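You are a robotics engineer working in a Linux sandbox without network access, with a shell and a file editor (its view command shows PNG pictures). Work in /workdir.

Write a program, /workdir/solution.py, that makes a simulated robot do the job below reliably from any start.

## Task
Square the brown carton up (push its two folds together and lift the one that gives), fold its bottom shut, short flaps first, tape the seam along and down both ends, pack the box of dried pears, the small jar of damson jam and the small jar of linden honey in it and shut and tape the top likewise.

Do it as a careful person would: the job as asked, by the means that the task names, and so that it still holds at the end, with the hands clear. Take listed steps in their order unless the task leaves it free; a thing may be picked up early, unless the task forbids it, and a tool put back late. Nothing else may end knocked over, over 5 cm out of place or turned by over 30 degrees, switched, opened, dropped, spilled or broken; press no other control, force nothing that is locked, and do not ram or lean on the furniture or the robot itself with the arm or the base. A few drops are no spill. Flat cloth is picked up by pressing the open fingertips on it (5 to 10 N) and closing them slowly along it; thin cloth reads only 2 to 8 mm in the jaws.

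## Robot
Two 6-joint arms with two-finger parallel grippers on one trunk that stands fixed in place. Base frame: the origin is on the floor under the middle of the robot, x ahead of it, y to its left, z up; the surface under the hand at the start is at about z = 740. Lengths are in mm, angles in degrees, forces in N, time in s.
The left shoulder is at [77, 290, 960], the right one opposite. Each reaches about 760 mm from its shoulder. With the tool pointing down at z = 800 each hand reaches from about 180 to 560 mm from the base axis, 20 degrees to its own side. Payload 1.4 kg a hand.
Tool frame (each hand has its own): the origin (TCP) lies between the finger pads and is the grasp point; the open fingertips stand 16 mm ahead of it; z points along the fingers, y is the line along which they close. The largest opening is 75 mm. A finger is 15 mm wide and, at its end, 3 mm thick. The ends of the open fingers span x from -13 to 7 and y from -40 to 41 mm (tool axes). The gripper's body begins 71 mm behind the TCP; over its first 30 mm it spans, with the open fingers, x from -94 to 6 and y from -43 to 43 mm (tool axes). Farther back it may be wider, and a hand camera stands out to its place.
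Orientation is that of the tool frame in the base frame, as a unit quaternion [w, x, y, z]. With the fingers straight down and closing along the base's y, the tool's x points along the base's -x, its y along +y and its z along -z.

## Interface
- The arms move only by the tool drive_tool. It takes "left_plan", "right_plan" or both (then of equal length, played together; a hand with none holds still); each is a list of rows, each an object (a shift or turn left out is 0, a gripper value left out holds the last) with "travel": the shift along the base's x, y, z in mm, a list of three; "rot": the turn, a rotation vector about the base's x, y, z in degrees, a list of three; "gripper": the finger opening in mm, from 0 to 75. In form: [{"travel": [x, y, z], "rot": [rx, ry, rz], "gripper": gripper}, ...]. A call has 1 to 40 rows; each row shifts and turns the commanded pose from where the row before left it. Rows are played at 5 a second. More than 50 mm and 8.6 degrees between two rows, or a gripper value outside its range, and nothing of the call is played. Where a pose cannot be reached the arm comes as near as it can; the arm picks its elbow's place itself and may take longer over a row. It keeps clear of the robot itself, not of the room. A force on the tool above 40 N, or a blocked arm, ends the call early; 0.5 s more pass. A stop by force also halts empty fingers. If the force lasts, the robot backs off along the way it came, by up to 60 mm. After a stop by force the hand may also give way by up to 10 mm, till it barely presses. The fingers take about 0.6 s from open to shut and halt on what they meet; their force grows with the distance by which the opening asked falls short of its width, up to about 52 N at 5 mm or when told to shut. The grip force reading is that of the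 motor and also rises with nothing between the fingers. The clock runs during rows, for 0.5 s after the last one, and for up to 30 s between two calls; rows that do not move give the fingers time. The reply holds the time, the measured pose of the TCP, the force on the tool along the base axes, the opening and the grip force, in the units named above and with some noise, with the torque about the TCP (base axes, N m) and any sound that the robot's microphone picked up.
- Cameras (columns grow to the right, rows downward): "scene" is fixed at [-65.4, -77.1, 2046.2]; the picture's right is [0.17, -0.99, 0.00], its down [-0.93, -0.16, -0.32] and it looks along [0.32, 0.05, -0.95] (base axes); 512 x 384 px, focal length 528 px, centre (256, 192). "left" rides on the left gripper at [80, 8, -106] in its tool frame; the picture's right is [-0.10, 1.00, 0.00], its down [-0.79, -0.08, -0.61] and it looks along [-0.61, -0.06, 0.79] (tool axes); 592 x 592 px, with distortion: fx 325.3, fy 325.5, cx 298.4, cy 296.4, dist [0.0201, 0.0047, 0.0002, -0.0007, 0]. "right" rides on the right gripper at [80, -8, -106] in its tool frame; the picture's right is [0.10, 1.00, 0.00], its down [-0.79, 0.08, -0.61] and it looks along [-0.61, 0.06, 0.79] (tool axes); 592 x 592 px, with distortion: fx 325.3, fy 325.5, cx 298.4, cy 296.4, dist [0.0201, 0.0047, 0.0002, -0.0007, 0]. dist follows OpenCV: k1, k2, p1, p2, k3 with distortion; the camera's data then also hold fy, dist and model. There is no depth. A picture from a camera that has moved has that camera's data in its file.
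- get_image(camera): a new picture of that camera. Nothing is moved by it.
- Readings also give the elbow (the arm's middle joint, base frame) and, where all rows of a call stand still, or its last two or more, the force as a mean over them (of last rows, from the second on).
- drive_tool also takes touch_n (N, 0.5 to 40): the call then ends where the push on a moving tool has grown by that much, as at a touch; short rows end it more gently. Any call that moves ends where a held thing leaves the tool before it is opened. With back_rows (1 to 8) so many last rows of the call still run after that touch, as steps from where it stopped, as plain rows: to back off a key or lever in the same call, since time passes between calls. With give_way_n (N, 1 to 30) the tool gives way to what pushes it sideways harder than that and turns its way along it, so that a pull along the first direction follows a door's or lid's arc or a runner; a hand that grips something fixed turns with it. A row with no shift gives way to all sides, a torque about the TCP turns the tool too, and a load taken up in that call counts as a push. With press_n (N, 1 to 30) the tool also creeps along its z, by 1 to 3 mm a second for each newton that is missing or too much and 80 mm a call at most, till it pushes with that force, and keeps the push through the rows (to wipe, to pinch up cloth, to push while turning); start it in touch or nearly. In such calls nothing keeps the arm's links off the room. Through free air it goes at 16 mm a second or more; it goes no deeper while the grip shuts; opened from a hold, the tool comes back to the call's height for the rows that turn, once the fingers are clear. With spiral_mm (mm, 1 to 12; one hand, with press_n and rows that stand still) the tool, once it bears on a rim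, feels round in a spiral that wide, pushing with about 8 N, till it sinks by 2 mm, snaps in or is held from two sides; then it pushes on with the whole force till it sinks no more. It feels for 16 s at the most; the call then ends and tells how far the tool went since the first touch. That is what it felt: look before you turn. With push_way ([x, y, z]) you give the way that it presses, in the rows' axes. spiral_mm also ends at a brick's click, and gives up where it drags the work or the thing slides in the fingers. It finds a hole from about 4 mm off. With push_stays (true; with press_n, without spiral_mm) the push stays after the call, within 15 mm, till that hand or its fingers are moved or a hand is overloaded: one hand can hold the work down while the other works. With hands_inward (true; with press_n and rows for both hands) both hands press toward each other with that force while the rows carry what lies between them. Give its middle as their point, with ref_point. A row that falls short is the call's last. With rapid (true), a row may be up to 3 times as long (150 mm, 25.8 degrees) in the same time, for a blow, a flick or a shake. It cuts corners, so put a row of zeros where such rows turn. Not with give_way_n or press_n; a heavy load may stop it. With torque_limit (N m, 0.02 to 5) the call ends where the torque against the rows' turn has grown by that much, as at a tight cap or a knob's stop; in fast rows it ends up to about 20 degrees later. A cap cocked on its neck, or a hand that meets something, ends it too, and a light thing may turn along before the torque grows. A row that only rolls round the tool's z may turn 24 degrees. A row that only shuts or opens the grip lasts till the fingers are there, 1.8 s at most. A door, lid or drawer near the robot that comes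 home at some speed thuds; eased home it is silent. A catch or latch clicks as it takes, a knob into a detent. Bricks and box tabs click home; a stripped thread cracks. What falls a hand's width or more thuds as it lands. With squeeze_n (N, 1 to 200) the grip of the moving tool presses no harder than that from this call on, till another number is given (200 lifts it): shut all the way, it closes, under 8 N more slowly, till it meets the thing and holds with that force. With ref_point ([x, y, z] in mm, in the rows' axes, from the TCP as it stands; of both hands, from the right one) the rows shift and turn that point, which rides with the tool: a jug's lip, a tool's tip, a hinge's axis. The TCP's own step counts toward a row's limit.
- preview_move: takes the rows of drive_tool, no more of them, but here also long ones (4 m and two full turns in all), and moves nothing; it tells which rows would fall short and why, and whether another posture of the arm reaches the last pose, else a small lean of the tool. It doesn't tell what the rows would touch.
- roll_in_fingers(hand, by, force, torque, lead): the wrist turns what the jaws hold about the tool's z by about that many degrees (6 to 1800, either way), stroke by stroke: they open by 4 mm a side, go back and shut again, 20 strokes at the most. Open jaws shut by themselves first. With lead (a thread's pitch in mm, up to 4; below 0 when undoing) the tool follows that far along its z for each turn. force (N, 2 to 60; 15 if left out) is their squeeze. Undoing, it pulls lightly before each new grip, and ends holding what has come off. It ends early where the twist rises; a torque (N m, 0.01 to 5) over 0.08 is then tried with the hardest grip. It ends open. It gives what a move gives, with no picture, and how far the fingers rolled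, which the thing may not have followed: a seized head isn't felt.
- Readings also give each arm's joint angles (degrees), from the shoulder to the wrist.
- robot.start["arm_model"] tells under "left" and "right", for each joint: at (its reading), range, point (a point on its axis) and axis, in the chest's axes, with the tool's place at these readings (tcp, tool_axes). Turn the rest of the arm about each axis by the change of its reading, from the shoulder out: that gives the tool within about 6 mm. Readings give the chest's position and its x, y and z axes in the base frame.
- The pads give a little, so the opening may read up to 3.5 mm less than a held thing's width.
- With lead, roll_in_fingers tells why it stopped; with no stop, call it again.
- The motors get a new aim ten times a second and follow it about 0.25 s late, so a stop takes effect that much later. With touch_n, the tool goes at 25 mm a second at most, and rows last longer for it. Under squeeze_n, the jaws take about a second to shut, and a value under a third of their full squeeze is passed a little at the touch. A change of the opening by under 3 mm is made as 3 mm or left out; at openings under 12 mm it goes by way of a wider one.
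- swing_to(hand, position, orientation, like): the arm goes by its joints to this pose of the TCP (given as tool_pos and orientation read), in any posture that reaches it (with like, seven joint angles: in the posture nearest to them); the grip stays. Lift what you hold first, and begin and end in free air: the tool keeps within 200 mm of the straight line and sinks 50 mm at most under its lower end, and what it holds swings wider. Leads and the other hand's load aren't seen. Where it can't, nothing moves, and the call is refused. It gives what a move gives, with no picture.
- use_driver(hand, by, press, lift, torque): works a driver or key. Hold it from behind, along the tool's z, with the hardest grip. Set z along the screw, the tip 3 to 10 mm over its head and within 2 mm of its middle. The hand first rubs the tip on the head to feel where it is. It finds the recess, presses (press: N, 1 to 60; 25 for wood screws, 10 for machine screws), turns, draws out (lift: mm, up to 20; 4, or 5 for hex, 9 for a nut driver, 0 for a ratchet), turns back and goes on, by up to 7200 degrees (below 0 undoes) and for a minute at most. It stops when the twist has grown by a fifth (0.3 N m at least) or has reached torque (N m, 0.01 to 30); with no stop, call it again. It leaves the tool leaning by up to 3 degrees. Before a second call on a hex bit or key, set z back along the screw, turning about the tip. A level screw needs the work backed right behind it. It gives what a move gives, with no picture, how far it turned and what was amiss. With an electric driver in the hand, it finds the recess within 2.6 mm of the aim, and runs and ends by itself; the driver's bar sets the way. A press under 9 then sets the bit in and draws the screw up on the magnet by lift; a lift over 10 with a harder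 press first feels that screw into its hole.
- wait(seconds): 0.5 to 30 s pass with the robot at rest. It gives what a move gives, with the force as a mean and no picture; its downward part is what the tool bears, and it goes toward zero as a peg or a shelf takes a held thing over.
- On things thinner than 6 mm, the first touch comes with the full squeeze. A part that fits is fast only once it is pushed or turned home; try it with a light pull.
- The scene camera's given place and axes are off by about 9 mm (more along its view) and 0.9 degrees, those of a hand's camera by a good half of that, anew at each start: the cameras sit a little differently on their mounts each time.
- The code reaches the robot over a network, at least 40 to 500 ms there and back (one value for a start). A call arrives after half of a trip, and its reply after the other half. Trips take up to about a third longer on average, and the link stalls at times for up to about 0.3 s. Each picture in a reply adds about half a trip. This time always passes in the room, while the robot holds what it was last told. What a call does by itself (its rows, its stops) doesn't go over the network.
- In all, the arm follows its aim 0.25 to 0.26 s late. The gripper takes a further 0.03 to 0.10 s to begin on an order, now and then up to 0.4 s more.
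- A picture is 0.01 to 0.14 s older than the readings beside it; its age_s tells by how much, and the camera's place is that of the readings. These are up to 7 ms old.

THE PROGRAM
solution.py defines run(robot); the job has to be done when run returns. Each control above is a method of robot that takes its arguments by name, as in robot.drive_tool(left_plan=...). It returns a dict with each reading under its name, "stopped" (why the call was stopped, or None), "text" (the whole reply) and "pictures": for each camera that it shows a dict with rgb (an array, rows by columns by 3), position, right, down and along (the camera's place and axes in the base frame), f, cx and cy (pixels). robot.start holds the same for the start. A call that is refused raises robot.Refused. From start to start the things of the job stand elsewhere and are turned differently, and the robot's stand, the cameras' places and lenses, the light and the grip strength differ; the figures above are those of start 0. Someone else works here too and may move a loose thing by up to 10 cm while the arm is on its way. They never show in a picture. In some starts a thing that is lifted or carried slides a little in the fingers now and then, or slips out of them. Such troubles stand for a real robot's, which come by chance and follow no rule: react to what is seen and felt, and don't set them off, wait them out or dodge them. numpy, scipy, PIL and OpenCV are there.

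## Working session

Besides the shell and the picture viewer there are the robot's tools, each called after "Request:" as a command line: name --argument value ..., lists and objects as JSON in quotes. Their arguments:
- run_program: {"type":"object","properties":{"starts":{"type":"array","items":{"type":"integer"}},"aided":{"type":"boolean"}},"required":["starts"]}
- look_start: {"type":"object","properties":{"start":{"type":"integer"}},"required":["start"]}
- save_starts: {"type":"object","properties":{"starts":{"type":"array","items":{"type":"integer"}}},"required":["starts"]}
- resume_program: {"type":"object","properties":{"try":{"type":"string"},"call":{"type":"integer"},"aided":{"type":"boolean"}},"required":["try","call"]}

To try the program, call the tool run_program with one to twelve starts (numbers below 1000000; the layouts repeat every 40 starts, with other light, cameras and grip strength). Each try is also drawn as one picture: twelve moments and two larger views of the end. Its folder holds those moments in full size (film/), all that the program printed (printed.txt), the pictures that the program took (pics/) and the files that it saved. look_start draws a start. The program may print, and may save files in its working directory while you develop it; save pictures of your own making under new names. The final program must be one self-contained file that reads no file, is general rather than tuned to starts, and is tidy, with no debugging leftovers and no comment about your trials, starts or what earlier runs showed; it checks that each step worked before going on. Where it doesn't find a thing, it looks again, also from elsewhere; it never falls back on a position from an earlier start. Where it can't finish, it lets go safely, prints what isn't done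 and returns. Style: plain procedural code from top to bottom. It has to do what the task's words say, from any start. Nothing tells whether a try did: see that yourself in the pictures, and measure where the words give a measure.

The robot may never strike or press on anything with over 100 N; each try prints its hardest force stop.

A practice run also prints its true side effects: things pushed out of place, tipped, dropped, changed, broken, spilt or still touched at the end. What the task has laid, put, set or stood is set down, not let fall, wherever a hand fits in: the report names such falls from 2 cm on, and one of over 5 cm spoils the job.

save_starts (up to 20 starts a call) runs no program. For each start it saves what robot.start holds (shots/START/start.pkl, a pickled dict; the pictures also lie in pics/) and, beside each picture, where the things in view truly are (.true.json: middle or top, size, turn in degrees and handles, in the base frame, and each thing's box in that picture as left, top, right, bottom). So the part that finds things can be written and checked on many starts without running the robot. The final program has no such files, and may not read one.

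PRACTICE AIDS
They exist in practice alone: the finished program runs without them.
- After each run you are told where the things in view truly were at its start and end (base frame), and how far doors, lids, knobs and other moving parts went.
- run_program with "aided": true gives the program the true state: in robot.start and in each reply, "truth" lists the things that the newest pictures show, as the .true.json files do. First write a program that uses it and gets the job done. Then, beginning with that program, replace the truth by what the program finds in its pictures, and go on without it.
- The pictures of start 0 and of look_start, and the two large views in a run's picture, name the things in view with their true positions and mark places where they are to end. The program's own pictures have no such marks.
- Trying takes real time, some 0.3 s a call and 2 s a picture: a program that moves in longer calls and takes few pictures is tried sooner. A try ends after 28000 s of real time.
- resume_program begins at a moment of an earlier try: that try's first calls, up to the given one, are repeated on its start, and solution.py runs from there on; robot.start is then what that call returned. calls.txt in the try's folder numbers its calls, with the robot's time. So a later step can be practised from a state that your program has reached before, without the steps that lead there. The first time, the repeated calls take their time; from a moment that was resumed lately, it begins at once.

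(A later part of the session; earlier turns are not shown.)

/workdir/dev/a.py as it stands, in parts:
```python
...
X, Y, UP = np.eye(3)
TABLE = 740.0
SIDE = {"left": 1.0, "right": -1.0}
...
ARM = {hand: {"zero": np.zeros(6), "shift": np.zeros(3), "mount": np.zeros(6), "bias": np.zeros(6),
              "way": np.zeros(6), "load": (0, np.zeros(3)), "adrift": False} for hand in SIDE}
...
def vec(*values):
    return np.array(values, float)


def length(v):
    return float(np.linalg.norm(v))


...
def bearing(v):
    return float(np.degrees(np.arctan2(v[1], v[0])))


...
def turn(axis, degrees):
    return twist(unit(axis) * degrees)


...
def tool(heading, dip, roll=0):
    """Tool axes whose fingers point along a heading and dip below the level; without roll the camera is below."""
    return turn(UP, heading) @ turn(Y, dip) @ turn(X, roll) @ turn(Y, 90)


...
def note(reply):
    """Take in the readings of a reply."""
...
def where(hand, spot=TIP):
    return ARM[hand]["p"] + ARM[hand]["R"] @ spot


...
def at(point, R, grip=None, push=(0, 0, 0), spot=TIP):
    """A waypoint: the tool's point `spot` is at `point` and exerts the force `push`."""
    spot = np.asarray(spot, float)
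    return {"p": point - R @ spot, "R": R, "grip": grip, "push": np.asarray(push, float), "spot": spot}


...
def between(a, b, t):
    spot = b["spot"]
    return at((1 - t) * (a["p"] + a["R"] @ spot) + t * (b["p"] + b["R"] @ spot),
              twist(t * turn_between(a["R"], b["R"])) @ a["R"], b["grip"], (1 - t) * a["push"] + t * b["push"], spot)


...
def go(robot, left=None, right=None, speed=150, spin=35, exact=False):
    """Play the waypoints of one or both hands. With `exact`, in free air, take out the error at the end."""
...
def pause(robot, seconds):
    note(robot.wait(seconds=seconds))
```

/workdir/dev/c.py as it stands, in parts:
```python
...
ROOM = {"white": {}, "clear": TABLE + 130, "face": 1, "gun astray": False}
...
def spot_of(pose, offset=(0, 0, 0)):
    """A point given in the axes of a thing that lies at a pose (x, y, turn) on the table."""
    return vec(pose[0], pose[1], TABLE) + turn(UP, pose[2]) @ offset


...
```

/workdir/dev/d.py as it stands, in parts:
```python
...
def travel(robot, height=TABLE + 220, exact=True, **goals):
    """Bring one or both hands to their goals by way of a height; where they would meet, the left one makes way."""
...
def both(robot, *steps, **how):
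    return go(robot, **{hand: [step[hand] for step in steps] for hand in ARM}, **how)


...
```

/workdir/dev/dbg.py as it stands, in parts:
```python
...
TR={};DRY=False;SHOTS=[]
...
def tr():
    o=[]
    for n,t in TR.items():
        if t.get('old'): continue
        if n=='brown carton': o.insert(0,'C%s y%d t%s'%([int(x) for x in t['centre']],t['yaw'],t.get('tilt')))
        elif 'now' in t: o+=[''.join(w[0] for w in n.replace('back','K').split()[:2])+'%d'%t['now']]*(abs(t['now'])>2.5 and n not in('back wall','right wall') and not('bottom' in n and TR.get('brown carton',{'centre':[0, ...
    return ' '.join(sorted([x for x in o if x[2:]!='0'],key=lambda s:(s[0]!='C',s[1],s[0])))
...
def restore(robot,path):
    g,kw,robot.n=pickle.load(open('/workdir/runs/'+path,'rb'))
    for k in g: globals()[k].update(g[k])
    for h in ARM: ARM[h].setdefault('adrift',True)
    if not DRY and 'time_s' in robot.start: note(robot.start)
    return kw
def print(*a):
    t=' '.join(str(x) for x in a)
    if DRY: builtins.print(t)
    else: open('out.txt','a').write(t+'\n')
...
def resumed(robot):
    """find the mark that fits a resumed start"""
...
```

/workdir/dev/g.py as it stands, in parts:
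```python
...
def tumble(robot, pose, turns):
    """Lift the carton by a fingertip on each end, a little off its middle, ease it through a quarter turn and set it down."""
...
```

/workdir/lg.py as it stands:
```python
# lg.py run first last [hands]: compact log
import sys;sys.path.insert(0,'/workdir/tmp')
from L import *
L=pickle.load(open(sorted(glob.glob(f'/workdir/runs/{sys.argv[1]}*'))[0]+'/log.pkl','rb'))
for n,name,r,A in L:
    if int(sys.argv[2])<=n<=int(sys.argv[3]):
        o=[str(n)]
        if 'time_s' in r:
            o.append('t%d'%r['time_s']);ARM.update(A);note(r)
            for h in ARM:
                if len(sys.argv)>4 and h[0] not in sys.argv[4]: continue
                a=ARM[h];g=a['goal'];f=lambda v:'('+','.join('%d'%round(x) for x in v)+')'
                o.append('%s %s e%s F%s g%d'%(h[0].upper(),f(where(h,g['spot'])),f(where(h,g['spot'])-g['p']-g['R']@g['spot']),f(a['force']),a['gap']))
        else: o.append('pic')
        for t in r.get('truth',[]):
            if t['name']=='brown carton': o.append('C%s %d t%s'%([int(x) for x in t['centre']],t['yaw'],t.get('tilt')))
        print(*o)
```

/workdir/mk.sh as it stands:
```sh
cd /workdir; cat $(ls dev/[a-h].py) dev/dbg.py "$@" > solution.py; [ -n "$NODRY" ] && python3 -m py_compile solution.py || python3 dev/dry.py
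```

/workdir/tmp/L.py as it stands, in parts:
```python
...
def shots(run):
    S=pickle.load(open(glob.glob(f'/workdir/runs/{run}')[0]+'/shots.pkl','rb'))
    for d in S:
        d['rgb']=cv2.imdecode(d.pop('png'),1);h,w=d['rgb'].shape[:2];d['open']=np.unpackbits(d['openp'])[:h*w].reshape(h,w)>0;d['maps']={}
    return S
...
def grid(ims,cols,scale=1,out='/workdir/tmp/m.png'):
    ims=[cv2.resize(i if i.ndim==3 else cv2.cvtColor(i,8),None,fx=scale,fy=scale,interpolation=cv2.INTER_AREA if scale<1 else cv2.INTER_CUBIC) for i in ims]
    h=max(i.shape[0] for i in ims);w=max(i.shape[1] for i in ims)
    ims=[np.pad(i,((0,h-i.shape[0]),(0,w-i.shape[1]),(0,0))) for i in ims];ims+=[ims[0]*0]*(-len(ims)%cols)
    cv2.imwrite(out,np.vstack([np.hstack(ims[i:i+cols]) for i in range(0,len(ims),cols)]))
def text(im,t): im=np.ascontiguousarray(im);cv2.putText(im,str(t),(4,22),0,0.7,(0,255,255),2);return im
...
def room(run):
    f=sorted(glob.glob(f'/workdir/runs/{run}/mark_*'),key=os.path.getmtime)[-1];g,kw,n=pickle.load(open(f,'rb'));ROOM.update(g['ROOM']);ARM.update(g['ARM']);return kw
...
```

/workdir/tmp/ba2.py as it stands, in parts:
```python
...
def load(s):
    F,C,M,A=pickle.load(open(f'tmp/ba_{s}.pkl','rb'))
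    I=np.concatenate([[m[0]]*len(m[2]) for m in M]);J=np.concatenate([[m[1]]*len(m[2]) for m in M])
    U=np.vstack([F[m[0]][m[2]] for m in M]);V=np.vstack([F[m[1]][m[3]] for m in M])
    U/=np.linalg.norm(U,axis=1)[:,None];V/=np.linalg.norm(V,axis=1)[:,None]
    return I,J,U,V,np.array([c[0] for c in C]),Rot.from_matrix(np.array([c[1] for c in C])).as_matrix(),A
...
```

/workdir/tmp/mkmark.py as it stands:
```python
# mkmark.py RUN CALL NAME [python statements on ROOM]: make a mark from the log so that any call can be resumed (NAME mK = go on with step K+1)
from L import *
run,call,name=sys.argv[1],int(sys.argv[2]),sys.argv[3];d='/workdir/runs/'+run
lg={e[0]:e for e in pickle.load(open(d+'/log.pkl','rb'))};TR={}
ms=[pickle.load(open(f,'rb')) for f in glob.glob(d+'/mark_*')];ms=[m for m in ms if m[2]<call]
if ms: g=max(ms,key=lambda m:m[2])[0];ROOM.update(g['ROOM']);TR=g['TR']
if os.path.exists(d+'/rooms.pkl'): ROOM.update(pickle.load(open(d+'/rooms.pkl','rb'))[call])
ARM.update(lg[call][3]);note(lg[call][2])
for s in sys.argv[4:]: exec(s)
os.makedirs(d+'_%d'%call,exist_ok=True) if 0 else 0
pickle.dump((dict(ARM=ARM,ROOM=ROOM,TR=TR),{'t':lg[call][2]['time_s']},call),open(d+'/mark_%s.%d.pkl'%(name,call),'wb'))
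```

```bash
cd /workdir; grep -h -A1 "tumbled" runs/089_start{10,12,22,44,45,7,81,9}/out.txt | grep -v '^--' | paste - - | awk -F'\t' '{split($2,a," L e"); n=split($2,b,"C\\["); print $1,"|",a[1],"C["b[2]}' | cut -c1-110; python3 lg.py 089_start10 419 428; python3 lg.py 089_start10 460 470;  python3 lg.py 089_start12 501 510
```

```text
408 tumbled [411 -79 -97 151] 0.96   | 408 turns 2 C[483, -87, 861] y84 t90 Kb90 fb90 lb89 rb89 lw87
419 tumbled [459 -80 -98 170] 0.96   | 419 turns 1 C[428, -80, 885] y82 t180 Kb90 fb90 lb89 rb89 lw87
428 tumbled [ 460  -77 -101  180] 0.96   | 428 turns 1 C[425, -73, 885] y79 t180 Kb90 fb90 lb89 rb89 lw87
439 tumbled [ 460  -71 -103  184] 0.97   | 439 turns 1 C[422, -68, 885] y77 t180 Kb90 fb90 lb89 rb89 lw87
450 tumbled [ 461  -71 -104  180] 0.95   | 450 turns 1 C[426, -63, 885] y76 t180 Kb89 fb90 lb89 rb89 lw87
460 tumbled [ 462  -63 -107  185] 0.97   | 460 turns 1 C[424, -58, 885] y73 t180 Kb89 fb89 lb89 rb89 lw87
470 tumbled [ 471  -67 -109  157] 0.96   | 470 turns 0 C[400, -44, 792] y70 t90 lw87
492 tumbled [415 -78 -95 152] 0.95   | 492 turns 2 C[485, -83, 861] y86 t90 Kb90 fb90 lb90 rb90 lw87
501 tumbled [465 -81 -96 172] 0.95   | 501 turns 1 C[432, -78, 885] y84 t180 Kb90 fb90 lb89 rb89 lw87
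512 tumbled [ 464  -81 -101  156] 0.92   | 512 turns 0 C[390, -66, 792] y79 t90 lw87
418 tumbled [410 -79 -96 154] 0.96   | 418 turns 2 C[481, -91, 861] y84 t90 Kb90 fb90 lb90 rb90 lw87
429 tumbled [462 -84 -96 172] 0.95   | 429 turns 1 C[432, -85, 885] y84 t180 Kb90 fb90 lb89 rb89 lw87
439 tumbled [ 461  -82 -100  158] 0.94   | 439 turns 0 C[388, -72, 792] y79 t90 lw87
482 tumbled [422 -72 -97 149] 0.92   | 482 turns 2 C[494, -78, 861] y86 t90 Kb90 fb90 lb90 rb90 lw87
492 tumbled [467 -75 -97 167] 0.94   | 492 turns 1 C[433, -75, 885] y83 t180 Kb90 fb90 lb89 rb89 lw87
503 tumbled [ 472  -78 -103  156] 0.94   | 503 turns 0 C[394, -65, 792] y78 t90 lw87
443 tumbled [410 -79 -97 151] 0.94   | 443 turns 2 C[481, -91, 861] y83 t90 Kb90 fb90 lb90 rb90 lw87
452 tumbled [468 -80 -97 185] 0.97   | 452 turns 1 C[429, -82, 885] y83 t180 Kb90 fb90 lb89 rb89 lw87
462 tumbled [ 465  -78 -102  155] 0.96   | 462 turns 0 C[392, -66, 792] y78 t90 lt3 lw87
415 tumbled [414 -78 -98 156] 0.94   | 415 turns 2 C[485, -91, 861] y83 t90 Kb90 fb90 lb90 rb90 lw87
426 tumbled [459 -75 -98 166] 0.94   | 426 turns 1 C[431, -80, 885] y82 t180 Kb90 fb90 lb89 rb89 lw87
436 tumbled [ 458  -75 -100  160] 0.96   | 436 turns 0 C[384, -65, 792] y80 t90 lw87
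437 tumbled [410 -79 -95 151] 0.93   | 437 turns 2 C[482, -86, 861] y86 t90 Kb90 fb90 lb90 rb90 lw87
448 tumbled [462 -79 -97 169] 0.95   | 448 turns 1 C[431, -79, 885] y83 t180 Kb90 fb90 lb89 rb89 lw87
458 tumbled [ 457  -78 -101  155] 0.95   | 458 turns 0 C[384, -66, 792] y79 t90 lw87
412 tumbled [405 -81 -96 146] 0.94   | 412 turns 2 C[475, -90, 861] y83 t90 Kb90 fb90 lb89 rb89 lw87
421 tumbled [448 -85 -96 167] 0.95   | 421 turns 1 C[414, -86, 885] y84 t180 Kb89 fb90 lb89 rb89 lw87
432 tumbled [440 -85 -99 152] 0.95   | 432 turns 0 C[363, -75, 792] y81 t90 lw87
419 pic C[428, -80, 885] 82 t180
420 t827 L (473,47,810) e(-2,2,-3) F(0,0,1) g0 R (439,-206,811) e(-1,-2,-2) F(-2,2,2) g0 C[428, -80, 885] 82 t180
421 t828 L (474,46,812) e(-1,1,-1) F(-4,0,1) g0 R (441,-205,812) e(1,0,-1) F(0,-1,-2) g0 C[428, -80, 885] 82 t180
422 t837 L (471,17,871) e(-4,-34,-74) F(6,7,0) g0 R (441,-183,867) e(2,28,-78) F(-4,-6,1) g0 C[423, -75, 885] 78 t180
423 t846 L (475,21,856) e(-1,-30,-89) F(0,6,2) g0 R (436,-176,852) e(-3,34,-93) F(0,-7,1) g0 C[425, -72, 885] 78 t180
424 t850 L (475,50,945) e(0,-1,0) F(0,-1,-2) g0 R (440,-211,947) e(1,0,2) F(1,0,-2) g0 C[425, -73, 885] 79 t180
425 t854 L (465,-46,844) e(6,-6,14) F(2,-2,3) g74 R (458,-115,834) e(-1,5,4) F(0,0,-3) g74 C[425, -73, 885] 79 t180
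426 t855 L (466,-43,843) e(7,-3,13) F(3,-2,2) g74 R (458,-120,834) e(-2,0,4) F(0,-1,-2) g74 C[425, -73, 885] 79 t180
427 pic C[425, -73, 885] 79 t180
428 pic C[425, -73, 885] 79 t180
460 pic C[424, -58, 885] 73 t180
461 t966 L (499,61,813) e(2,4,0) F(0,0,2) g0 R (422,-185,813) e(-1,-2,0) F(-2,0,2) g0 C[424, -58, 885] 73 t180
462 t967 L (498,60,813) e(2,3,0) F(0,1,1) g0 R (422,-185,813) e(-1,-2,0) F(-2,0,2) g0 C[424, -58, 885] 73 t180
463 t968 L (497,59,812) e(0,2,-1) F(-3,0,1) g0 R (422,-185,813) e(-1,-2,0) F(-1,1,1) g0 C[424, -58, 885] 73 t180
464 t977 L (484,29,861) e(-15,-34,-84) F(5,6,-1) g0 R (429,-164,868) e(8,25,-77) F(-4,-5,1) g0 C[404, -47, 891] 69 t139
465 t986 L (486,33,849) e(-13,-30,-96) F(2,6,0) g0 R (425,-158,852) e(4,31,-93) F(-2,-7,1) g0 C[392, -44, 829] 70 t103
466 t990 L (497,61,941) e(-1,-2,-4) F(0,0,-2) g0 R (422,-191,946) e(1,-2,1) F(0,0,-3) g0 C[400, -44, 792] 70 t90
467 t994 L (462,-20,832) e(1,3,2) F(3,-2,2) g74 R (457,-100,832) e(-4,3,2) F(0,0,-2) g74 C[400, -44, 792] 70 t90
468 t995 L (462,-20,831) e(0,3,1) F(4,-2,2) g74 R (458,-102,833) e(-4,1,3) F(1,0,-2) g74 C[400, -44, 792] 70 t90
469 pic C[400, -44, 792] 70 t90
470 pic C[400, -44, 792] 70 t90
501 pic C[432, -78, 885] 84 t180
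502 t1026 L (474,44,809) e(-1,-1,-4) F(-5,0,1) g0 R (453,-207,811) e(2,-1,-2) F(-2,1,1) g0 C[432, -78, 885] 84 t180
503 t1027 L (476,45,810) e(0,0,-3) F(4,0,-2) g0 R (454,-207,812) e(3,-1,-1) F(2,0,-2) g0 C[432, -78, 885] 84 t180
504 t1029 L (476,45,811) e(1,0,-2) F(3,1,-3) g0 R (453,-207,812) e(2,-1,-1) F(2,0,-2) g0 C[432, -78, 885] 84 t180
505 t1030 L (476,45,811) e(1,0,-2) F(3,1,-3) g0 R (450,-206,811) e(-1,1,-2) F(2,1,-3) g0 C[432, -78, 885] 84 t180
506 t1039 L (470,19,868) e(-5,-32,-77) F(5,8,-1) g0 R (448,-182,863) e(-3,30,-82) F(-6,-6,0) g0 C[390, -64, 829] 78 t87
507 t1047 L (471,21,852) e(-4,-30,-93) F(1,7,1) g0 R (446,-178,851) e(-4,34,-94) F(0,-9,1) g0 C[388, -62, 823] 79 t96
508 t1052 L (473,50,946) e(-3,-1,1) F(0,-1,-2) g0 R (448,-209,946) e(-2,3,1) F(0,1,-2) g0 C[390, -66, 792] 79 t90
509 t1056 L (460,-43,829) e(-5,-2,-1) F(5,0,1) g74 R (467,-116,831) e(2,5,1) F(-1,0,-1) g74 C[390, -66, 792] 79 t90
510 t1057 L (460,-43,829) e(-5,-2,-1) F(5,0,1) g74 R (466,-120,831) e(1,1,1) F(0,-1,-2) g74 C[390, -66, 792] 79 t90
```

```bash
cd /workdir/tmp; cat > t76.py <<'E'
from L import *
import re
for s in (10,12,22,44,45,7,81,9):
    d='/workdir/runs/089_start%d'%s;lg={e[0]:e for e in pickle.load(open(d+'/log.pkl','rb'))}
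    for n,v in re.findall(r'(\d+) tumbled \[(.*?)\]',open(d+'/out.txt').read())[:-1]:
        n=int(n);p=vec(*map(float,v.split()));k=n+1
        while k+1 in lg and lg[k+1][2].get('time_s',0)-lg[k][2]['time_s']<6: k+=1
        ARM.update(lg[k+1][3]);note(lg[k+1][2]);o=[]
        for h in ARM:
            inw=SIDE[h]*turn(UP,p[2])@X;nrm=ARM[h]['R'].T@inw;o+=[np.degrees(np.arcsin(nrm[:2])).round(),(turn(UP,-p[2])@ARM[h]['force']).round()]
        t=[t for t in lg[k+1][2]['truth'] if t['name']=='brown carton'][0]
        print(s,n,p[:3],*o,t['centre'][2],t['tilt'],round(length(where('left')-where('right'))))
E
python3 t76.py
```

```text
10 408 [411. -79. -97.] [-10.  -7.] [-8.  6. -2.] [ 2. 12.] [ 5. -4.  1.] 943.0 133 202
10 419 [459. -80. -98.] [-15. -11.] [-8.  5.  0.] [12. 23.] [ 6. -3.  1.] 885.0 180 202
10 428 [ 460.  -77. -101.] [-16. -11.] [-8.  6. -1.] [ 6. 22.] [ 6. -4.  2.] 885.0 180 202
10 439 [ 460.  -71. -103.] [-12. -16.] [-8.  4. -1.] [-5. 19.] [ 5. -3.  0.] 885.0 180 202
10 450 [ 461.  -71. -104.] [-12. -16.] [-9.  5. -0.] [-5. 19.] [ 6. -3.  1.] 885.0 180 202
10 460 [ 462.  -63. -107.] [ -8. -20.] [-7.  3. -1.] [ 2. 17.] [ 6. -3.  1.] 891.0 139 201
12 492 [415. -78. -95.] [-10.  -7.] [-7.  4. -2.] [-4. 15.] [ 5. -3.  0.] 944.0 179 202
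12 501 [465. -81. -96.] [-9. -7.] [-8.  4. -1.] [17. 25.] [ 6. -5.  0.] 829.0 87 202
22 418 [410. -79. -96.] [-10.  -6.] [-7.  5. -2.] [ 3. 13.] [ 3. -3.  0.] 942.0 139 203
22 429 [462. -84. -96.] [-10.  -7.] [-7.  5. -2.] [17. 24.] [ 6. -3.  1.] 827.0 87 202
44 482 [422. -72. -97.] [ -6. -11.] [-5.  3. -2.] [ 1. 16.] [ 4. -3.  1.] 947.0 139 195
44 492 [467. -75. -97.] [-10.  -7.] [-6.  6. -3.] [11. 23.] [ 4. -4.  1.] 814.0 90 193
45 443 [410. -79. -97.] [-10.  -7.] [-7.  3. -2.] [ 2. 13.] [ 4. -4. -1.] 941.0 143 203
45 452 [468. -80. -97.] [-10.  -6.] [-7.  4. -2.] [18. 25.] [ 6. -3.  2.] 864.0 121 202
7 415 [414. -78. -98.] [-9. -8.] [-6.  3. -2.] [ 2. 13.] [ 5. -3.  0.] 943.0 139 205
7 426 [459. -75. -98.] [-10.  -7.] [-9.  6. -2.] [12. 24.] [ 7. -4.  0.] 813.0 74 205
81 437 [410. -79. -95.] [-10.  -6.] [-9.  5. -3.] [-4. 15.] [ 5. -3.  0.] 947.0 153 201
81 448 [462. -79. -97.] [-10.  -6.] [-6.  2. -2.] [18. 25.] [ 7. -3. -1.] 832.0 90 202
9 412 [405. -81. -96.] [ -3. -16.] [-7.  4. -2.] [ 3. 13.] [ 3. -3.  0.] 943.0 150 198
9 421 [448. -85. -96.] [ -2. -17.] [-7.  4. -3.] [11. 23.] [ 5. -4.  1.] 876.0 123 199
```

```bash
cd /workdir/tmp; head -1 ../runs/089_start10/out.txt; grep -E "^   ! 4[0-7]" ../runs/089_start10/out.txt | cut -c1-150; cat > t77.py <<'E'
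from L import *
room('089_start10');S=[v for v in shots('089_start10') if v['n'] in (418,419,428)]
grid([text(v['rgb'][:,:,::-1],v['n']) for v in S],3,0.8)
E
python3 t77.py
```

```text
{'near': 288, 'left': 468, 'right': -800, 'back': 780, 'work': 415} [ 537.1 -495.8    7. ]
```

View /workdir/tmp/m.png

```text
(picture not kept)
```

```bash
cd /workdir/tmp; python3 mkmark.py 089_start10 419 m5 'ROOM["carton"]=ROOM["tumbling"]=vec(459,-80,-98);ROOM["gun astray"]=False'; cd ..; cat > dev/x2.py <<'E'
def follow_paths(robot,paths,height):
    travel(robot,height,**{h:p[0] for h,p in paths.items()})
    for i in range(1,len(paths['left'])):
        for t in ((0.5,1) if i in(4,5) else (1,)):
            go(robot,**{h:between(p[i-1],p[i],t) for h,p in paths.items()},speed=55,spin=15)
            if 2<i<13: print(i,where('left').round(),ARM['left']['force'].round(),where('right').round(),ARM['right']['force'].round(),tr()[:30],[TR[k]['centre'][2] for k in('left wall','right wall')])
def main(robot):
    resumed(robot);tumble(robot,ROOM['carton'],1)
E
NODRY=1 ./mk.sh dev/x.py dev/x2.py
```

```text
Traceback (most recent call last):
  File "/workdir/tmp/mkmark.py", line 8, in <module>
    ARM.update(lg[call][3]);note(lg[call][2])
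                            ~~~~^^^^^^^^^^^^^
  File "/workdir/dev/a.py", line 178, in note
    read = Rotation.from_quat(np.roll(reply[hand + "_orientation"], -1)).as_matrix()
                                      ~~~~~^^^^^^^^^^^^^^^^^^^^^^^
KeyError: 'left_orientation'
```

Request:
resume_program --try "089_start10" --call 419 --aided true

```text
start 10: the program ran to its end; ended at 822 s after 0 calls; force stops 0; side effects: none; picture: runs/093_start10/film.png
truly, at the start (base frame, mm): brown carton middle [501.0, -150.0, 742.0], turned -41.0 degrees; box of dried pears middle [529.0, 256.0, 770.0], turned 144.0 degrees; brown carton inside top [471.0, -184.0, 813.0], turned -41.0 degrees; small jar of damson jam middle [353.0, 96.0, 776.0], turned 94.0 degrees; small jar of linden honey middle [546.0, 64.0, 776.0], turned 143.0 degrees; brown carton left bottom flap middle [423.0, -192.0, 748.0], turned to 0.0 degrees (shut 90.0, open 0.0); brown carton front bottom flap middle [443.0, -215.0, 742.0], turned to 0.0 degrees (shut 90.0, open 0.0); brown carton left wall middle [478.0, -130.0, 748.0], turned to 2.0 degrees (shut 90.0, open 0.0); brown carton left top flap middle [533.0, -68.0, 748.0], turned to 0.0 degrees (shut 90.0, open 0.0); brown carton front top flap middle [558.0, -86.0, 742.0], turned to 0.0 degrees (shut 90.0, open 0.0); brown carton back bottom flap middle [548.0, -308.0, 751.0], turned to 0.0 degrees (shut 90.0, open 0.0); brown carton back wall middle [605.0, -243.0, 751.0], turned to 178.0 degrees (shut 90.0, open 0.0); brown carton back top flap middle [663.0, -178.0, 751.0], turned to 0.0 degrees (shut 90.0, open 0.0)
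truly, at the end (base frame, mm): brown carton middle [428.0, -80.0, 885.0], turned 82.0 degrees; box of dried pears middle [529.0, 256.0, 770.0], turned 144.0 degrees; brown carton inside top [383.0, -74.0, 814.0], turned 82.0 degrees; small jar of damson jam middle [327.0, 398.0, 776.0], turned 150.0 degrees; small jar of linden honey middle [329.0, 294.0, 776.0], turned 168.0 degrees; brown carton front bottom flap middle [378.0, -73.0, 850.0], turned to 90.2 degrees (shut 90.0, open 0.0); brown carton left bottom flap middle [372.0, -136.0, 815.0], turned to 89.8 degrees (shut 90.0, open 0.0); brown carton right bottom flap middle [391.0, -5.0, 812.0], turned to 89.8 degrees (shut 90.0, open 0.0); brown carton right wall middle [443.0, 24.0, 813.0], turned to 87.3 degrees (shut 90.0, open 0.0); brown carton left wall middle [414.0, -178.0, 813.0], turned to 87.3 degrees (shut 90.0, open 0.0); brown carton front top flap middle [513.0, -92.0, 885.0], turned to 0.5 degrees (shut 90.0, open 0.0); brown carton back bottom flap middle [378.0, -66.0, 777.0], turned to 90.1 degrees (shut 90.0, open 0.0); brown carton right top flap middle [524.0, 12.0, 814.0], turned to 0.0 degrees (shut 90.0, open 0.0); brown carton left top flap middle [495.0, -189.0, 813.0], turned to 1.2 degrees (shut 90.0, open 0.0); brown carton back wall middle [428.0, -74.0, 742.0], turned to 92.7 degrees (shut 90.0, open 0.0); red tape gun middle [430.0, -451.0, 769.0], turned 52.0 degrees
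truly, parts that move: brown carton left bottom flap turns from 90 (shut) to 0 (open) degrees: 0 at the start, -0.1 to 119.3 on the way, 89.8 at the end; brown carton front bottom flap turns from 90 (shut) to 0 (open) degrees: 0 at the start, -1.5 to 90.4 on the way, 90.2 at the end; brown carton left wall turns from 90 (shut) to 0 (open) degrees: 2 at the start, 2 to 135 on the way, 87.3 at the end; brown carton left top flap turns from 90 (shut) to 0 (open) degrees: 0 at the start, 0 to 2.4 on the way, 1.2 at the end; brown carton front top flap turns from 90 (shut) to 0 (open) degrees: 0 at the start, -0.9 to 3.5 on the way, 0.5 at the end; brown carton back bottom flap turns from 90 (shut) to 0 (open) degrees: 0 at the start, -6.4 to 90.3 on the way, 90.1 at the end; brown carton back wall turns from 90 (shut) to 0 (open) degrees: 178 at the start, 45 to 178 on the way, 92.7 at the end; brown carton back top flap turns from 90 (shut) to 0 (open) degrees: 0 at the start, -0.6 to 3 on the way, 0.2 at the end
```

```bash
cd /workdir; cut -c1-200 runs/$(ls runs | tail -1)/out.txt
```

```text
run line 2008 main line 2082 resumed line 2025 Exception('no mark')
END call 0 t=0 cpu=1
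```

```bash
cd /workdir/tmp; python3 mkmark.py 089_start10 417 m5 'ROOM["carton"]=ROOM["tumbling"]=vec(459,-80,-98);ROOM["gun astray"]=False' && cd .. && sed -i "s/    resumed(robot);tumble/    restore(robot,'089_start10\/mark_m5.417.pkl');pause(robot,0.5);tumble/" dev/x2.py && NODRY=1 ./mk.sh dev/x.py dev/x2.py; tail -2 solution.py
```

```text
def main(robot):
    restore(robot,'089_start10/mark_m5.417.pkl');pause(robot,0.5);tumble(robot,ROOM['carton'],1)
```

Request:
resume_program --try "089_start10" --call 419 --aided true

```text
start 10: the program ran to its end; ended at 860 s after 19 calls; force stops 0; side effects: none; picture: runs/094_start10/film.png
truly, at the start (base frame, mm): brown carton middle [501.0, -150.0, 742.0], turned -41.0 degrees; box of dried pears middle [529.0, 256.0, 770.0], turned 144.0 degrees; brown carton inside top [471.0, -184.0, 813.0], turned -41.0 degrees; small jar of damson jam middle [353.0, 96.0, 776.0], turned 94.0 degrees; small jar of linden honey middle [546.0, 64.0, 776.0], turned 143.0 degrees; brown carton left bottom flap middle [423.0, -192.0, 748.0], turned to 0.0 degrees (shut 90.0, open 0.0); brown carton front bottom flap middle [443.0, -215.0, 742.0], turned to 0.0 degrees (shut 90.0, open 0.0); brown carton left wall middle [478.0, -130.0, 748.0], turned to 2.0 degrees (shut 90.0, open 0.0); brown carton left top flap middle [533.0, -68.0, 748.0], turned to 0.0 degrees (shut 90.0, open 0.0); brown carton front top flap middle [558.0, -86.0, 742.0], turned to 0.0 degrees (shut 90.0, open 0.0); brown carton back bottom flap middle [548.0, -308.0, 751.0], turned to 0.0 degrees (shut 90.0, open 0.0); brown carton back wall middle [605.0, -243.0, 751.0], turned to 178.0 degrees (shut 90.0, open 0.0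); brown carton back top flap middle [663.0, -178.0, 751.0], turned to 0.0 degrees (shut 90.0, open 0.0)
truly, at the end (base frame, mm): brown carton middle [421.0, -72.0, 885.0], turned 79.0 degrees; box of dried pears middle [529.0, 256.0, 770.0], turned 144.0 degrees; brown carton inside top [377.0, -63.0, 814.0], turned 79.0 degrees; small jar of damson jam middle [327.0, 398.0, 776.0], turned 150.0 degrees; small jar of linden honey middle [329.0, 294.0, 776.0], turned 168.0 degrees; brown carton right wall middle [442.0, 31.0, 813.0], turned to 87.3 degrees (shut 90.0, open 0.0); brown carton right top flap middle [523.0, 15.0, 814.0], turned to 0.0 degrees (shut 90.0, open 0.0); brown carton left wall middle [402.0, -169.0, 813.0], turned to 87.3 degrees (shut 90.0, open 0.0); brown carton left top flap middle [483.0, -184.0, 813.0], turned to 1.2 degrees (shut 90.0, open 0.0); brown carton front top flap middle [506.0, -89.0, 885.0], turned to 0.5 degrees (shut 90.0, open 0.0); brown carton right bottom flap middle [389.0, 5.0, 812.0], turned to 89.7 degrees (shut 90.0, open 0.0); brown carton front bottom flap middle [371.0, -62.0, 850.0], turned to 90.1 degrees (shut 90.0, open 0.0); brown carton back bottom flap middle [373.0, -56.0, 777.0], turned to 90.0 degrees (shut 90.0, open 0.0); brown carton back wall middle [422.0, -66.0, 742.0], turned to 92.7 degrees (shut 90.0, open 0.0); red tape gun middle [430.0, -451.0, 769.0], turned 52.0 degrees
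truly, parts that move: brown carton left bottom flap turns from 90 (shut) to 0 (open) degrees: 0 at the start, 0 to 89.8 on the way, 89.7 at the end; brown carton front bottom flap turns from 90 (shut) to 0 (open) degrees: 0 at the start, 0 to 90.2 on the way, 90.1 at the end; brown carton left wall turns from 90 (shut) to 0 (open) degrees: 2 at the start, 2 to 87.3 on the way, 87.3 at the end; brown carton left top flap turns from 90 (shut) to 0 (open) degrees: 0 at the start, 0 to 1.2 on the way, 1.2 at the end; brown carton front top flap turns from 90 (shut) to 0 (open) degrees: 0 at the start, 0 to 0.5 on the way, 0.5 at the end; brown carton back bottom flap turns from 90 (shut) to 0 (open) degrees: 0 at the start, 0 to 90.1 on the way, 90 at the end; brown carton back wall turns from 90 (shut) to 0 (open) degrees: 178 at the start, 92.7 to 178 on the way, 92.7 at the end; brown carton back top flap turns from 90 (shut) to 0 (open) degrees: 0 at the start, 0 to 0 on the way, 0 at the end
```

```bash
cd /workdir; cut -c1-200 runs/$(ls runs | tail -1)/out.txt
```

```text
3 [472.  24. 814.] [ 3.  8. -2.] [ 441. -183.  812.] [ 0. -8. -2.] C[428, -77, 885] y82 t180 Kb90 [813.0, 813.0]
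4 [472.  24. 843.] [ 4.  7. -1.] [ 444. -183.  843.] [ 1. -8. -2.] C[429, -76, 887] y82 t179 Kb90 [816.0, 814.0]
4 [472.  24. 869.] [ 1.  9. -2.] [ 442. -183.  868.] [-2. -8. -2.] C[429, -75, 887] y82 t179 Kb90 [818.0, 814.0]
5 [475.  25. 871.] [ 6.  7. -1.] [ 440. -180.  870.] [ 1. -8. -2.] C[421, -70, 885] y77 t180 Kb90 [814.0, 814.0]
5 [475.  24. 872.] [ 7.  7. -1.] [ 440. -181.  869.] [ 1. -8. -2.] C[423, -72, 885] y80 t180 Kb90 [813.0, 813.0]
6 [474.  22. 869.] [ 6.  7. -1.] [ 444. -184.  869.] [-4. -7.  1.] C[421, -74, 885] y78 t180 Kb90 [813.0, 813.0]
7 [474.  23. 875.] [-1.  6.  1.] [ 440. -180.  871.] [ 1. -8. -2.] C[423, -70, 885] y79 t180 Kb90 [813.0, 813.0]
8 [473.  23. 871.] [ 5.  6. -1.] [ 441. -182.  867.] [-4. -5.  1.] C[421, -73, 885] y79 t180 Kb90 [813.0, 813.0]
9 [478.  22. 866.] [-2.  6.  2.] [ 438. -180.  861.] [ 2. -8. -2.] C[421, -71, 885] y79 t180 Kb90 [813.0, 813.0]
10 [474.  25. 837.] [2. 7. 2.] [ 436. -179.  836.] [-1. -8.  2.] C[421, -71, 885] y79 t180 Kb90 [813.0, 813.0]
11 [474.  26. 826.] [0. 6. 2.] [ 436. -179.  824.] [-1. -5.  2.] C[421, -72, 885] y79 t180 Kb90 [813.0, 813.0]
12 [474.  26. 823.] [1. 2. 1.] [ 439. -181.  824.] [ 0. -1.  1.] C[421, -72, 885] y79 t180 Kb90 [813.0, 813.0]
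END call 436 t=859 cpu=1
```

```bash
cd /workdir; cat > dev/x2.py <<'E'
def main(robot):
    restore(robot,'089_start10/mark_m5.417.pkl');pause(robot,0.5)
    for aside,dip,roll,force,op,ahead in ((0,24,-97,7,0,-2),(0,24,-70,7,0,-2),(0,24,-43,7,0,-2),(0,24,-97,12,0,-2),(0,24,-97,7,14,-2),(0,24,-97,7,0,-14),(18,24,-97,7,0,-2),(0,12,-70,7,0,-2),(0,24,-97,7,0,-2)):
        a,b=(vec(*TR[k]['centre']) for k in('right wall','left wall'));yaw=bearing(b-a);pose=vec(*((a+b)/2+35*turn(UP,yaw)@Y)[:2],yaw)
        def w(away,height,f):
            return {h:at(spot_of(pose,(0,ahead,height))-(104+away)*inw,tool(bearing(inw)+s*aside,dip,s*roll),op,f*inw) for h,s in SIDE.items() for inw in[s*turn(UP,yaw)@X]}
        try:
            travel(robot,TABLE+(210 if where('left')[2]>TABLE+150 else 70),**w(22,73,0))
            both(robot,w(6,73,0),w(0,73,2),w(0,73,force),w(0,110,force),speed=55)
            print(aside,dip,roll,force,op,ahead,[(round(where(h)[2]),np.degrees(np.arcsin((ARM[h]['R'].T@turn(UP,yaw)@X*s)[:2])).round()) for h,s in SIDE.items()],[TR[k]['centre'][2] for k in('right wall','left wall')],TR['brown carton']['tilt'])
            if TR['brown carton']['tilt']<150: both(robot,w(0,100,force));break
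            both(robot,w(0,75,force),w(0,73,0),w(22,73,0),speed=40)
        except Trouble as e: print(e)
E
NODRY=1 ./mk.sh dev/x.py dev/x2.py
```

```text
(no output)
```

Request:
resume_program --try "089_start10" --call 419 --aided true

```text
start 10: the program ran to its end; ended at 914 s after 40 calls; force stops 0; side effects: none; picture: runs/095_start10/film.png
truly, at the start (base frame, mm): brown carton middle [501.0, -150.0, 742.0], turned -41.0 degrees; box of dried pears middle [529.0, 256.0, 770.0], turned 144.0 degrees; brown carton inside top [471.0, -184.0, 813.0], turned -41.0 degrees; small jar of damson jam middle [353.0, 96.0, 776.0], turned 94.0 degrees; small jar of linden honey middle [546.0, 64.0, 776.0], turned 143.0 degrees; brown carton left bottom flap middle [423.0, -192.0, 748.0], turned to 0.0 degrees (shut 90.0, open 0.0); brown carton front bottom flap middle [443.0, -215.0, 742.0], turned to 0.0 degrees (shut 90.0, open 0.0); brown carton left wall middle [478.0, -130.0, 748.0], turned to 2.0 degrees (shut 90.0, open 0.0); brown carton left top flap middle [533.0, -68.0, 748.0], turned to 0.0 degrees (shut 90.0, open 0.0); brown carton front top flap middle [558.0, -86.0, 742.0], turned to 0.0 degrees (shut 90.0, open 0.0); brown carton back bottom flap middle [548.0, -308.0, 751.0], turned to 0.0 degrees (shut 90.0, open 0.0); brown carton back wall middle [605.0, -243.0, 751.0], turned to 178.0 degrees (shut 90.0, open 0.0); brown carton back top flap middle [663.0, -178.0, 751.0], turned to 0.0 degrees (shut 90.0, open 0.0)
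truly, at the end (base frame, mm): brown carton middle [432.0, -77.0, 885.0], turned 79.0 degrees; box of dried pears middle [529.0, 256.0, 770.0], turned 144.0 degrees; brown carton inside top [388.0, -68.0, 814.0], turned 79.0 degrees; small jar of linden honey middle [329.0, 294.0, 776.0], turned 168.0 degrees; brown carton left wall middle [413.0, -173.0, 813.0], turned to 87.3 degrees (shut 90.0, open 0.0); brown carton right wall middle [453.0, 26.0, 813.0], turned to 87.3 degrees (shut 90.0, open 0.0); brown carton right top flap middle [533.0, 10.0, 814.0], turned to 0.0 degrees (shut 90.0, open 0.0); brown carton left top flap middle [494.0, -189.0, 813.0], turned to 1.2 degrees (shut 90.0, open 0.0); brown carton left bottom flap middle [374.0, -129.0, 815.0], turned to 89.7 degrees (shut 90.0, open 0.0); brown carton right bottom flap middle [400.0, 1.0, 812.0], turned to 89.7 degrees (shut 90.0, open 0.0); brown carton front top flap middle [517.0, -94.0, 885.0], turned to 0.5 degrees (shut 90.0, open 0.0); brown carton back wall middle [433.0, -70.0, 742.0], turned to 92.7 degrees (shut 90.0, open 0.0); brown carton front bottom flap middle [382.0, -67.0, 850.0], turned to 90.0 degrees (shut 90.0, open 0.0); brown carton back top flap middle [518.0, -87.0, 742.0], turned to 0.3 degrees (shut 90.0, open 0.0); brown carton back bottom flap middle [384.0, -61.0, 777.0], turned to 90.0 degrees (shut 90.0, open 0.0); red tape gun middle [430.0, -451.0, 769.0], turned 52.0 degrees
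truly, parts that move: brown carton left bottom flap turns from 90 (shut) to 0 (open) degrees: 0 at the start, 0 to 89.8 on the way, 89.7 at the end; brown carton front bottom flap turns from 90 (shut) to 0 (open) degrees: 0 at the start, 0 to 90.2 on the way, 90 at the end; brown carton left wall turns from 90 (shut) to 0 (open) degrees: 2 at the start, 2 to 87.3 on the way, 87.3 at the end; brown carton left top flap turns from 90 (shut) to 0 (open) degrees: 0 at the start, 0 to 1.2 on the way, 1.2 at the end; brown carton front top flap turns from 90 (shut) to 0 (open) degrees: 0 at the start, 0 to 0.5 on the way, 0.5 at the end; brown carton back bottom flap turns from 90 (shut) to 0 (open) degrees: 0 at the start, 0 to 90.1 on the way, 90 at the end; brown carton back wall turns from 90 (shut) to 0 (open) degrees: 178 at the start, 92.7 to 178 on the way, 92.7 at the end; brown carton back top flap turns from 90 (shut) to 0 (open) degrees: 0 at the start, 0 to 0.3 on the way, 0.3 at the end
```

```bash
cd /workdir; cut -c1-200 runs/$(ls runs | tail -1)/out.txt
```

```text
0 24 -97 7 0 -2 [(851, array([  3., -24.])), (853, array([ 3., 24.]))] [814.0, 818.0] 179
0 24 -70 7 0 -2 [(849, array([ -8., -23.])), (847, array([-8., 22.]))] [814.0, 814.0] 180
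0 24 -43 7 0 -2 [(854, array([-17., -16.])), (848, array([-17.,  16.]))] [813.0, 813.0] 180
0 24 -97 12 0 -2 [(846, array([  3., -24.])), (849, array([ 3., 24.]))] [813.0, 824.0] 177
0 24 -97 7 14 -2 [(850, array([  3., -24.])), (848, array([ 3., 24.]))] [820.0, 823.0] 171
0 24 -97 7 0 -14 [(852, array([  2., -24.])), (848, array([ 3., 24.]))] [814.0, 815.0] 179
18 24 -97 7 0 -2 [(852, array([ 21., -20.])), (848, array([21., 20.]))] [814.0, 814.0] 180
0 12 -70 7 0 -2 [(846, array([ -4., -12.])), (850, array([-4., 11.]))] [845.0, 851.0] 178
0 24 -97 7 0 -2 [(848, array([  3., -24.])), (850, array([ 3., 24.]))] [814.0, 818.0] 179
END call 457 t=913 cpu=1
```

```bash
cd /workdir; python3 - <<'E'
import re
s=open('dev/x2.py').read()
s=re.sub(r"in \(\(0,24,-97.*\)\):","in [(*o,7,0,-20) for o in((0,20,-27),(0,24,-27),(0,28,27),(0,28,0),(0,20,-47),(0,12,-97),(0,16,-97),(12,12,-97),(24,12,-97),(0,16,-50),(-12,12,-97),(0,24,0))]:",s)
s=s.replace("w(0,110,force)","w(0,100,force)").replace("<150: both(robot,w(0,100,force));break","<140: break")
open('dev/x2.py','w').write(s)
E
NODRY=1 ./mk.sh dev/x.py dev/x2.py
```

```text
(no output)
```

Request:
resume_program --try "089_start10" --call 419 --aided true

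```text
start 10: the program ran to its end; ended at 923 s after 45 calls; force stops 0; side effects: none; picture: runs/096_start10/film.png
truly, at the start (base frame, mm): brown carton middle [501.0, -150.0, 742.0], turned -41.0 degrees; box of dried pears middle [529.0, 256.0, 770.0], turned 144.0 degrees; brown carton inside top [471.0, -184.0, 813.0], turned -41.0 degrees; small jar of damson jam middle [353.0, 96.0, 776.0], turned 94.0 degrees; small jar of linden honey middle [546.0, 64.0, 776.0], turned 143.0 degrees; brown carton left bottom flap middle [423.0, -192.0, 748.0], turned to 0.0 degrees (shut 90.0, open 0.0); brown carton front bottom flap middle [443.0, -215.0, 742.0], turned to 0.0 degrees (shut 90.0, open 0.0); brown carton left wall middle [478.0, -130.0, 748.0], turned to 2.0 degrees (shut 90.0, open 0.0); brown carton left top flap middle [533.0, -68.0, 748.0], turned to 0.0 degrees (shut 90.0, open 0.0); brown carton front top flap middle [558.0, -86.0, 742.0], turned to 0.0 degrees (shut 90.0, open 0.0); brown carton back bottom flap middle [548.0, -308.0, 751.0], turned to 0.0 degrees (shut 90.0, open 0.0); brown carton back wall middle [605.0, -243.0, 751.0], turned to 178.0 degrees (shut 90.0, open 0.0); brown carton back top flap middle [663.0, -178.0, 751.0], turned to 0.0 degrees (shut 90.0, open 0.0)
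truly, at the end (base frame, mm): brown carton middle [439.0, -77.0, 885.0], turned 70.0 degrees; box of dried pears middle [529.0, 256.0, 770.0], turned 144.0 degrees; small jar of linden honey middle [329.0, 294.0, 776.0], turned 168.0 degrees; brown carton right wall middle [474.0, 22.0, 813.0], turned to 87.2 degrees (shut 90.0, open 0.0); brown carton left wall middle [406.0, -170.0, 813.0], turned to 87.2 degrees (shut 90.0, open 0.0); brown carton left top flap middle [484.0, -197.0, 813.0], turned to 1.2 degrees (shut 90.0, open 0.0); brown carton right top flap middle [552.0, -6.0, 814.0], turned to 0.0 degrees (shut 90.0, open 0.0); brown carton right bottom flap middle [418.0, 4.0, 812.0], turned to 89.7 degrees (shut 90.0, open 0.0); brown carton left bottom flap middle [373.0, -121.0, 815.0], turned to 89.7 degrees (shut 90.0, open 0.0); brown carton front bottom flap middle [391.0, -60.0, 850.0], turned to 90.0 degrees (shut 90.0, open 0.0); brown carton back bottom flap middle [393.0, -54.0, 777.0], turned to 90.0 degrees (shut 90.0, open 0.0); brown carton back wall middle [441.0, -71.0, 742.0], turned to 92.8 degrees (shut 90.0, open 0.0); brown carton front top flap middle [520.0, -106.0, 885.0], turned to 0.5 degrees (shut 90.0, open 0.0); brown carton back top flap middle [522.0, -100.0, 742.0], turned to 0.3 degrees (shut 90.0, open 0.0); red tape gun middle [433.0, -453.0, 769.0], turned 51.0 degrees; carton leaflet middle [897.0, -78.0, 873.0], turned -93.0 degrees
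truly, parts that move: brown carton left bottom flap turns from 90 (shut) to 0 (open) degrees: 0 at the start, 0 to 89.8 on the way, 89.7 at the end; brown carton front bottom flap turns from 90 (shut) to 0 (open) degrees: 0 at the start, 0 to 90.2 on the way, 90 at the end; brown carton left wall turns from 90 (shut) to 0 (open) degrees: 2 at the start, 2 to 87.3 on the way, 87.2 at the end; brown carton left top flap turns from 90 (shut) to 0 (open) degrees: 0 at the start, 0 to 1.2 on the way, 1.2 at the end; brown carton front top flap turns from 90 (shut) to 0 (open) degrees: 0 at the start, 0 to 0.5 on the way, 0.5 at the end; brown carton back bottom flap turns from 90 (shut) to 0 (open) degrees: 0 at the start, 0 to 90.1 on the way, 90 at the end; brown carton back wall turns from 90 (shut) to 0 (open) degrees: 178 at the start, 92.7 to 178 on the way, 92.8 at the end; brown carton back top flap turns from 90 (shut) to 0 (open) degrees: 0 at the start, 0 to 0.3 on the way, 0.3 at the end
```

```bash
cd /workdir; cut -c1-200 runs/$(ls runs | tail -1)/out.txt | sed 's/array//g'
```

```text
0 20 -27 7 0 -20 [(842, ([-18.,  -9.])), (840, ([-18.,   9.]))] [814.0, 816.0] 179
0 24 -27 7 0 -20 [(837, ([-22., -11.])), (836, ([-22.,  11.]))] [814.0, 815.0] 179
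0 28 27 7 0 -20 [(842, ([-25.,  12.])), (836, ([-25., -13.]))] [813.0, 813.0] 180
0 28 0 7 0 -20 [(841, ([-28.,  -0.])), (838, ([-29.,  -0.]))] [814.0, 814.0] 180
0 20 -47 7 0 -20 [(840, ([-14., -15.])), (840, ([-13.,  14.]))] [814.0, 818.0] 179
0 12 -97 7 0 -20 [(835, ([  1., -12.])), (843, ([ 1., 11.]))] [835.0, 843.0] 177
0 16 -97 7 0 -20 [(840, ([  2., -16.])), (840, ([ 2., 16.]))] [838.0, 840.0] 179
12 12 -97 7 0 -20 [(840, ([ 13., -10.])), (840, ([14., 10.]))] [840.0, 839.0] 179
24 12 -97 7 0 -20 [(841, ([26., -8.])), (839, ([26.,  8.]))] [841.0, 841.0] 180
the left hand cannot reach [500.  55. 817.]
the left hand finds no way to its work
0 24 0 7 0 -20 [(838, ([-25.,  -0.])), (837, ([-25.,   0.]))] [814.0, 816.0] 179
END call 462 t=922 cpu=2
```

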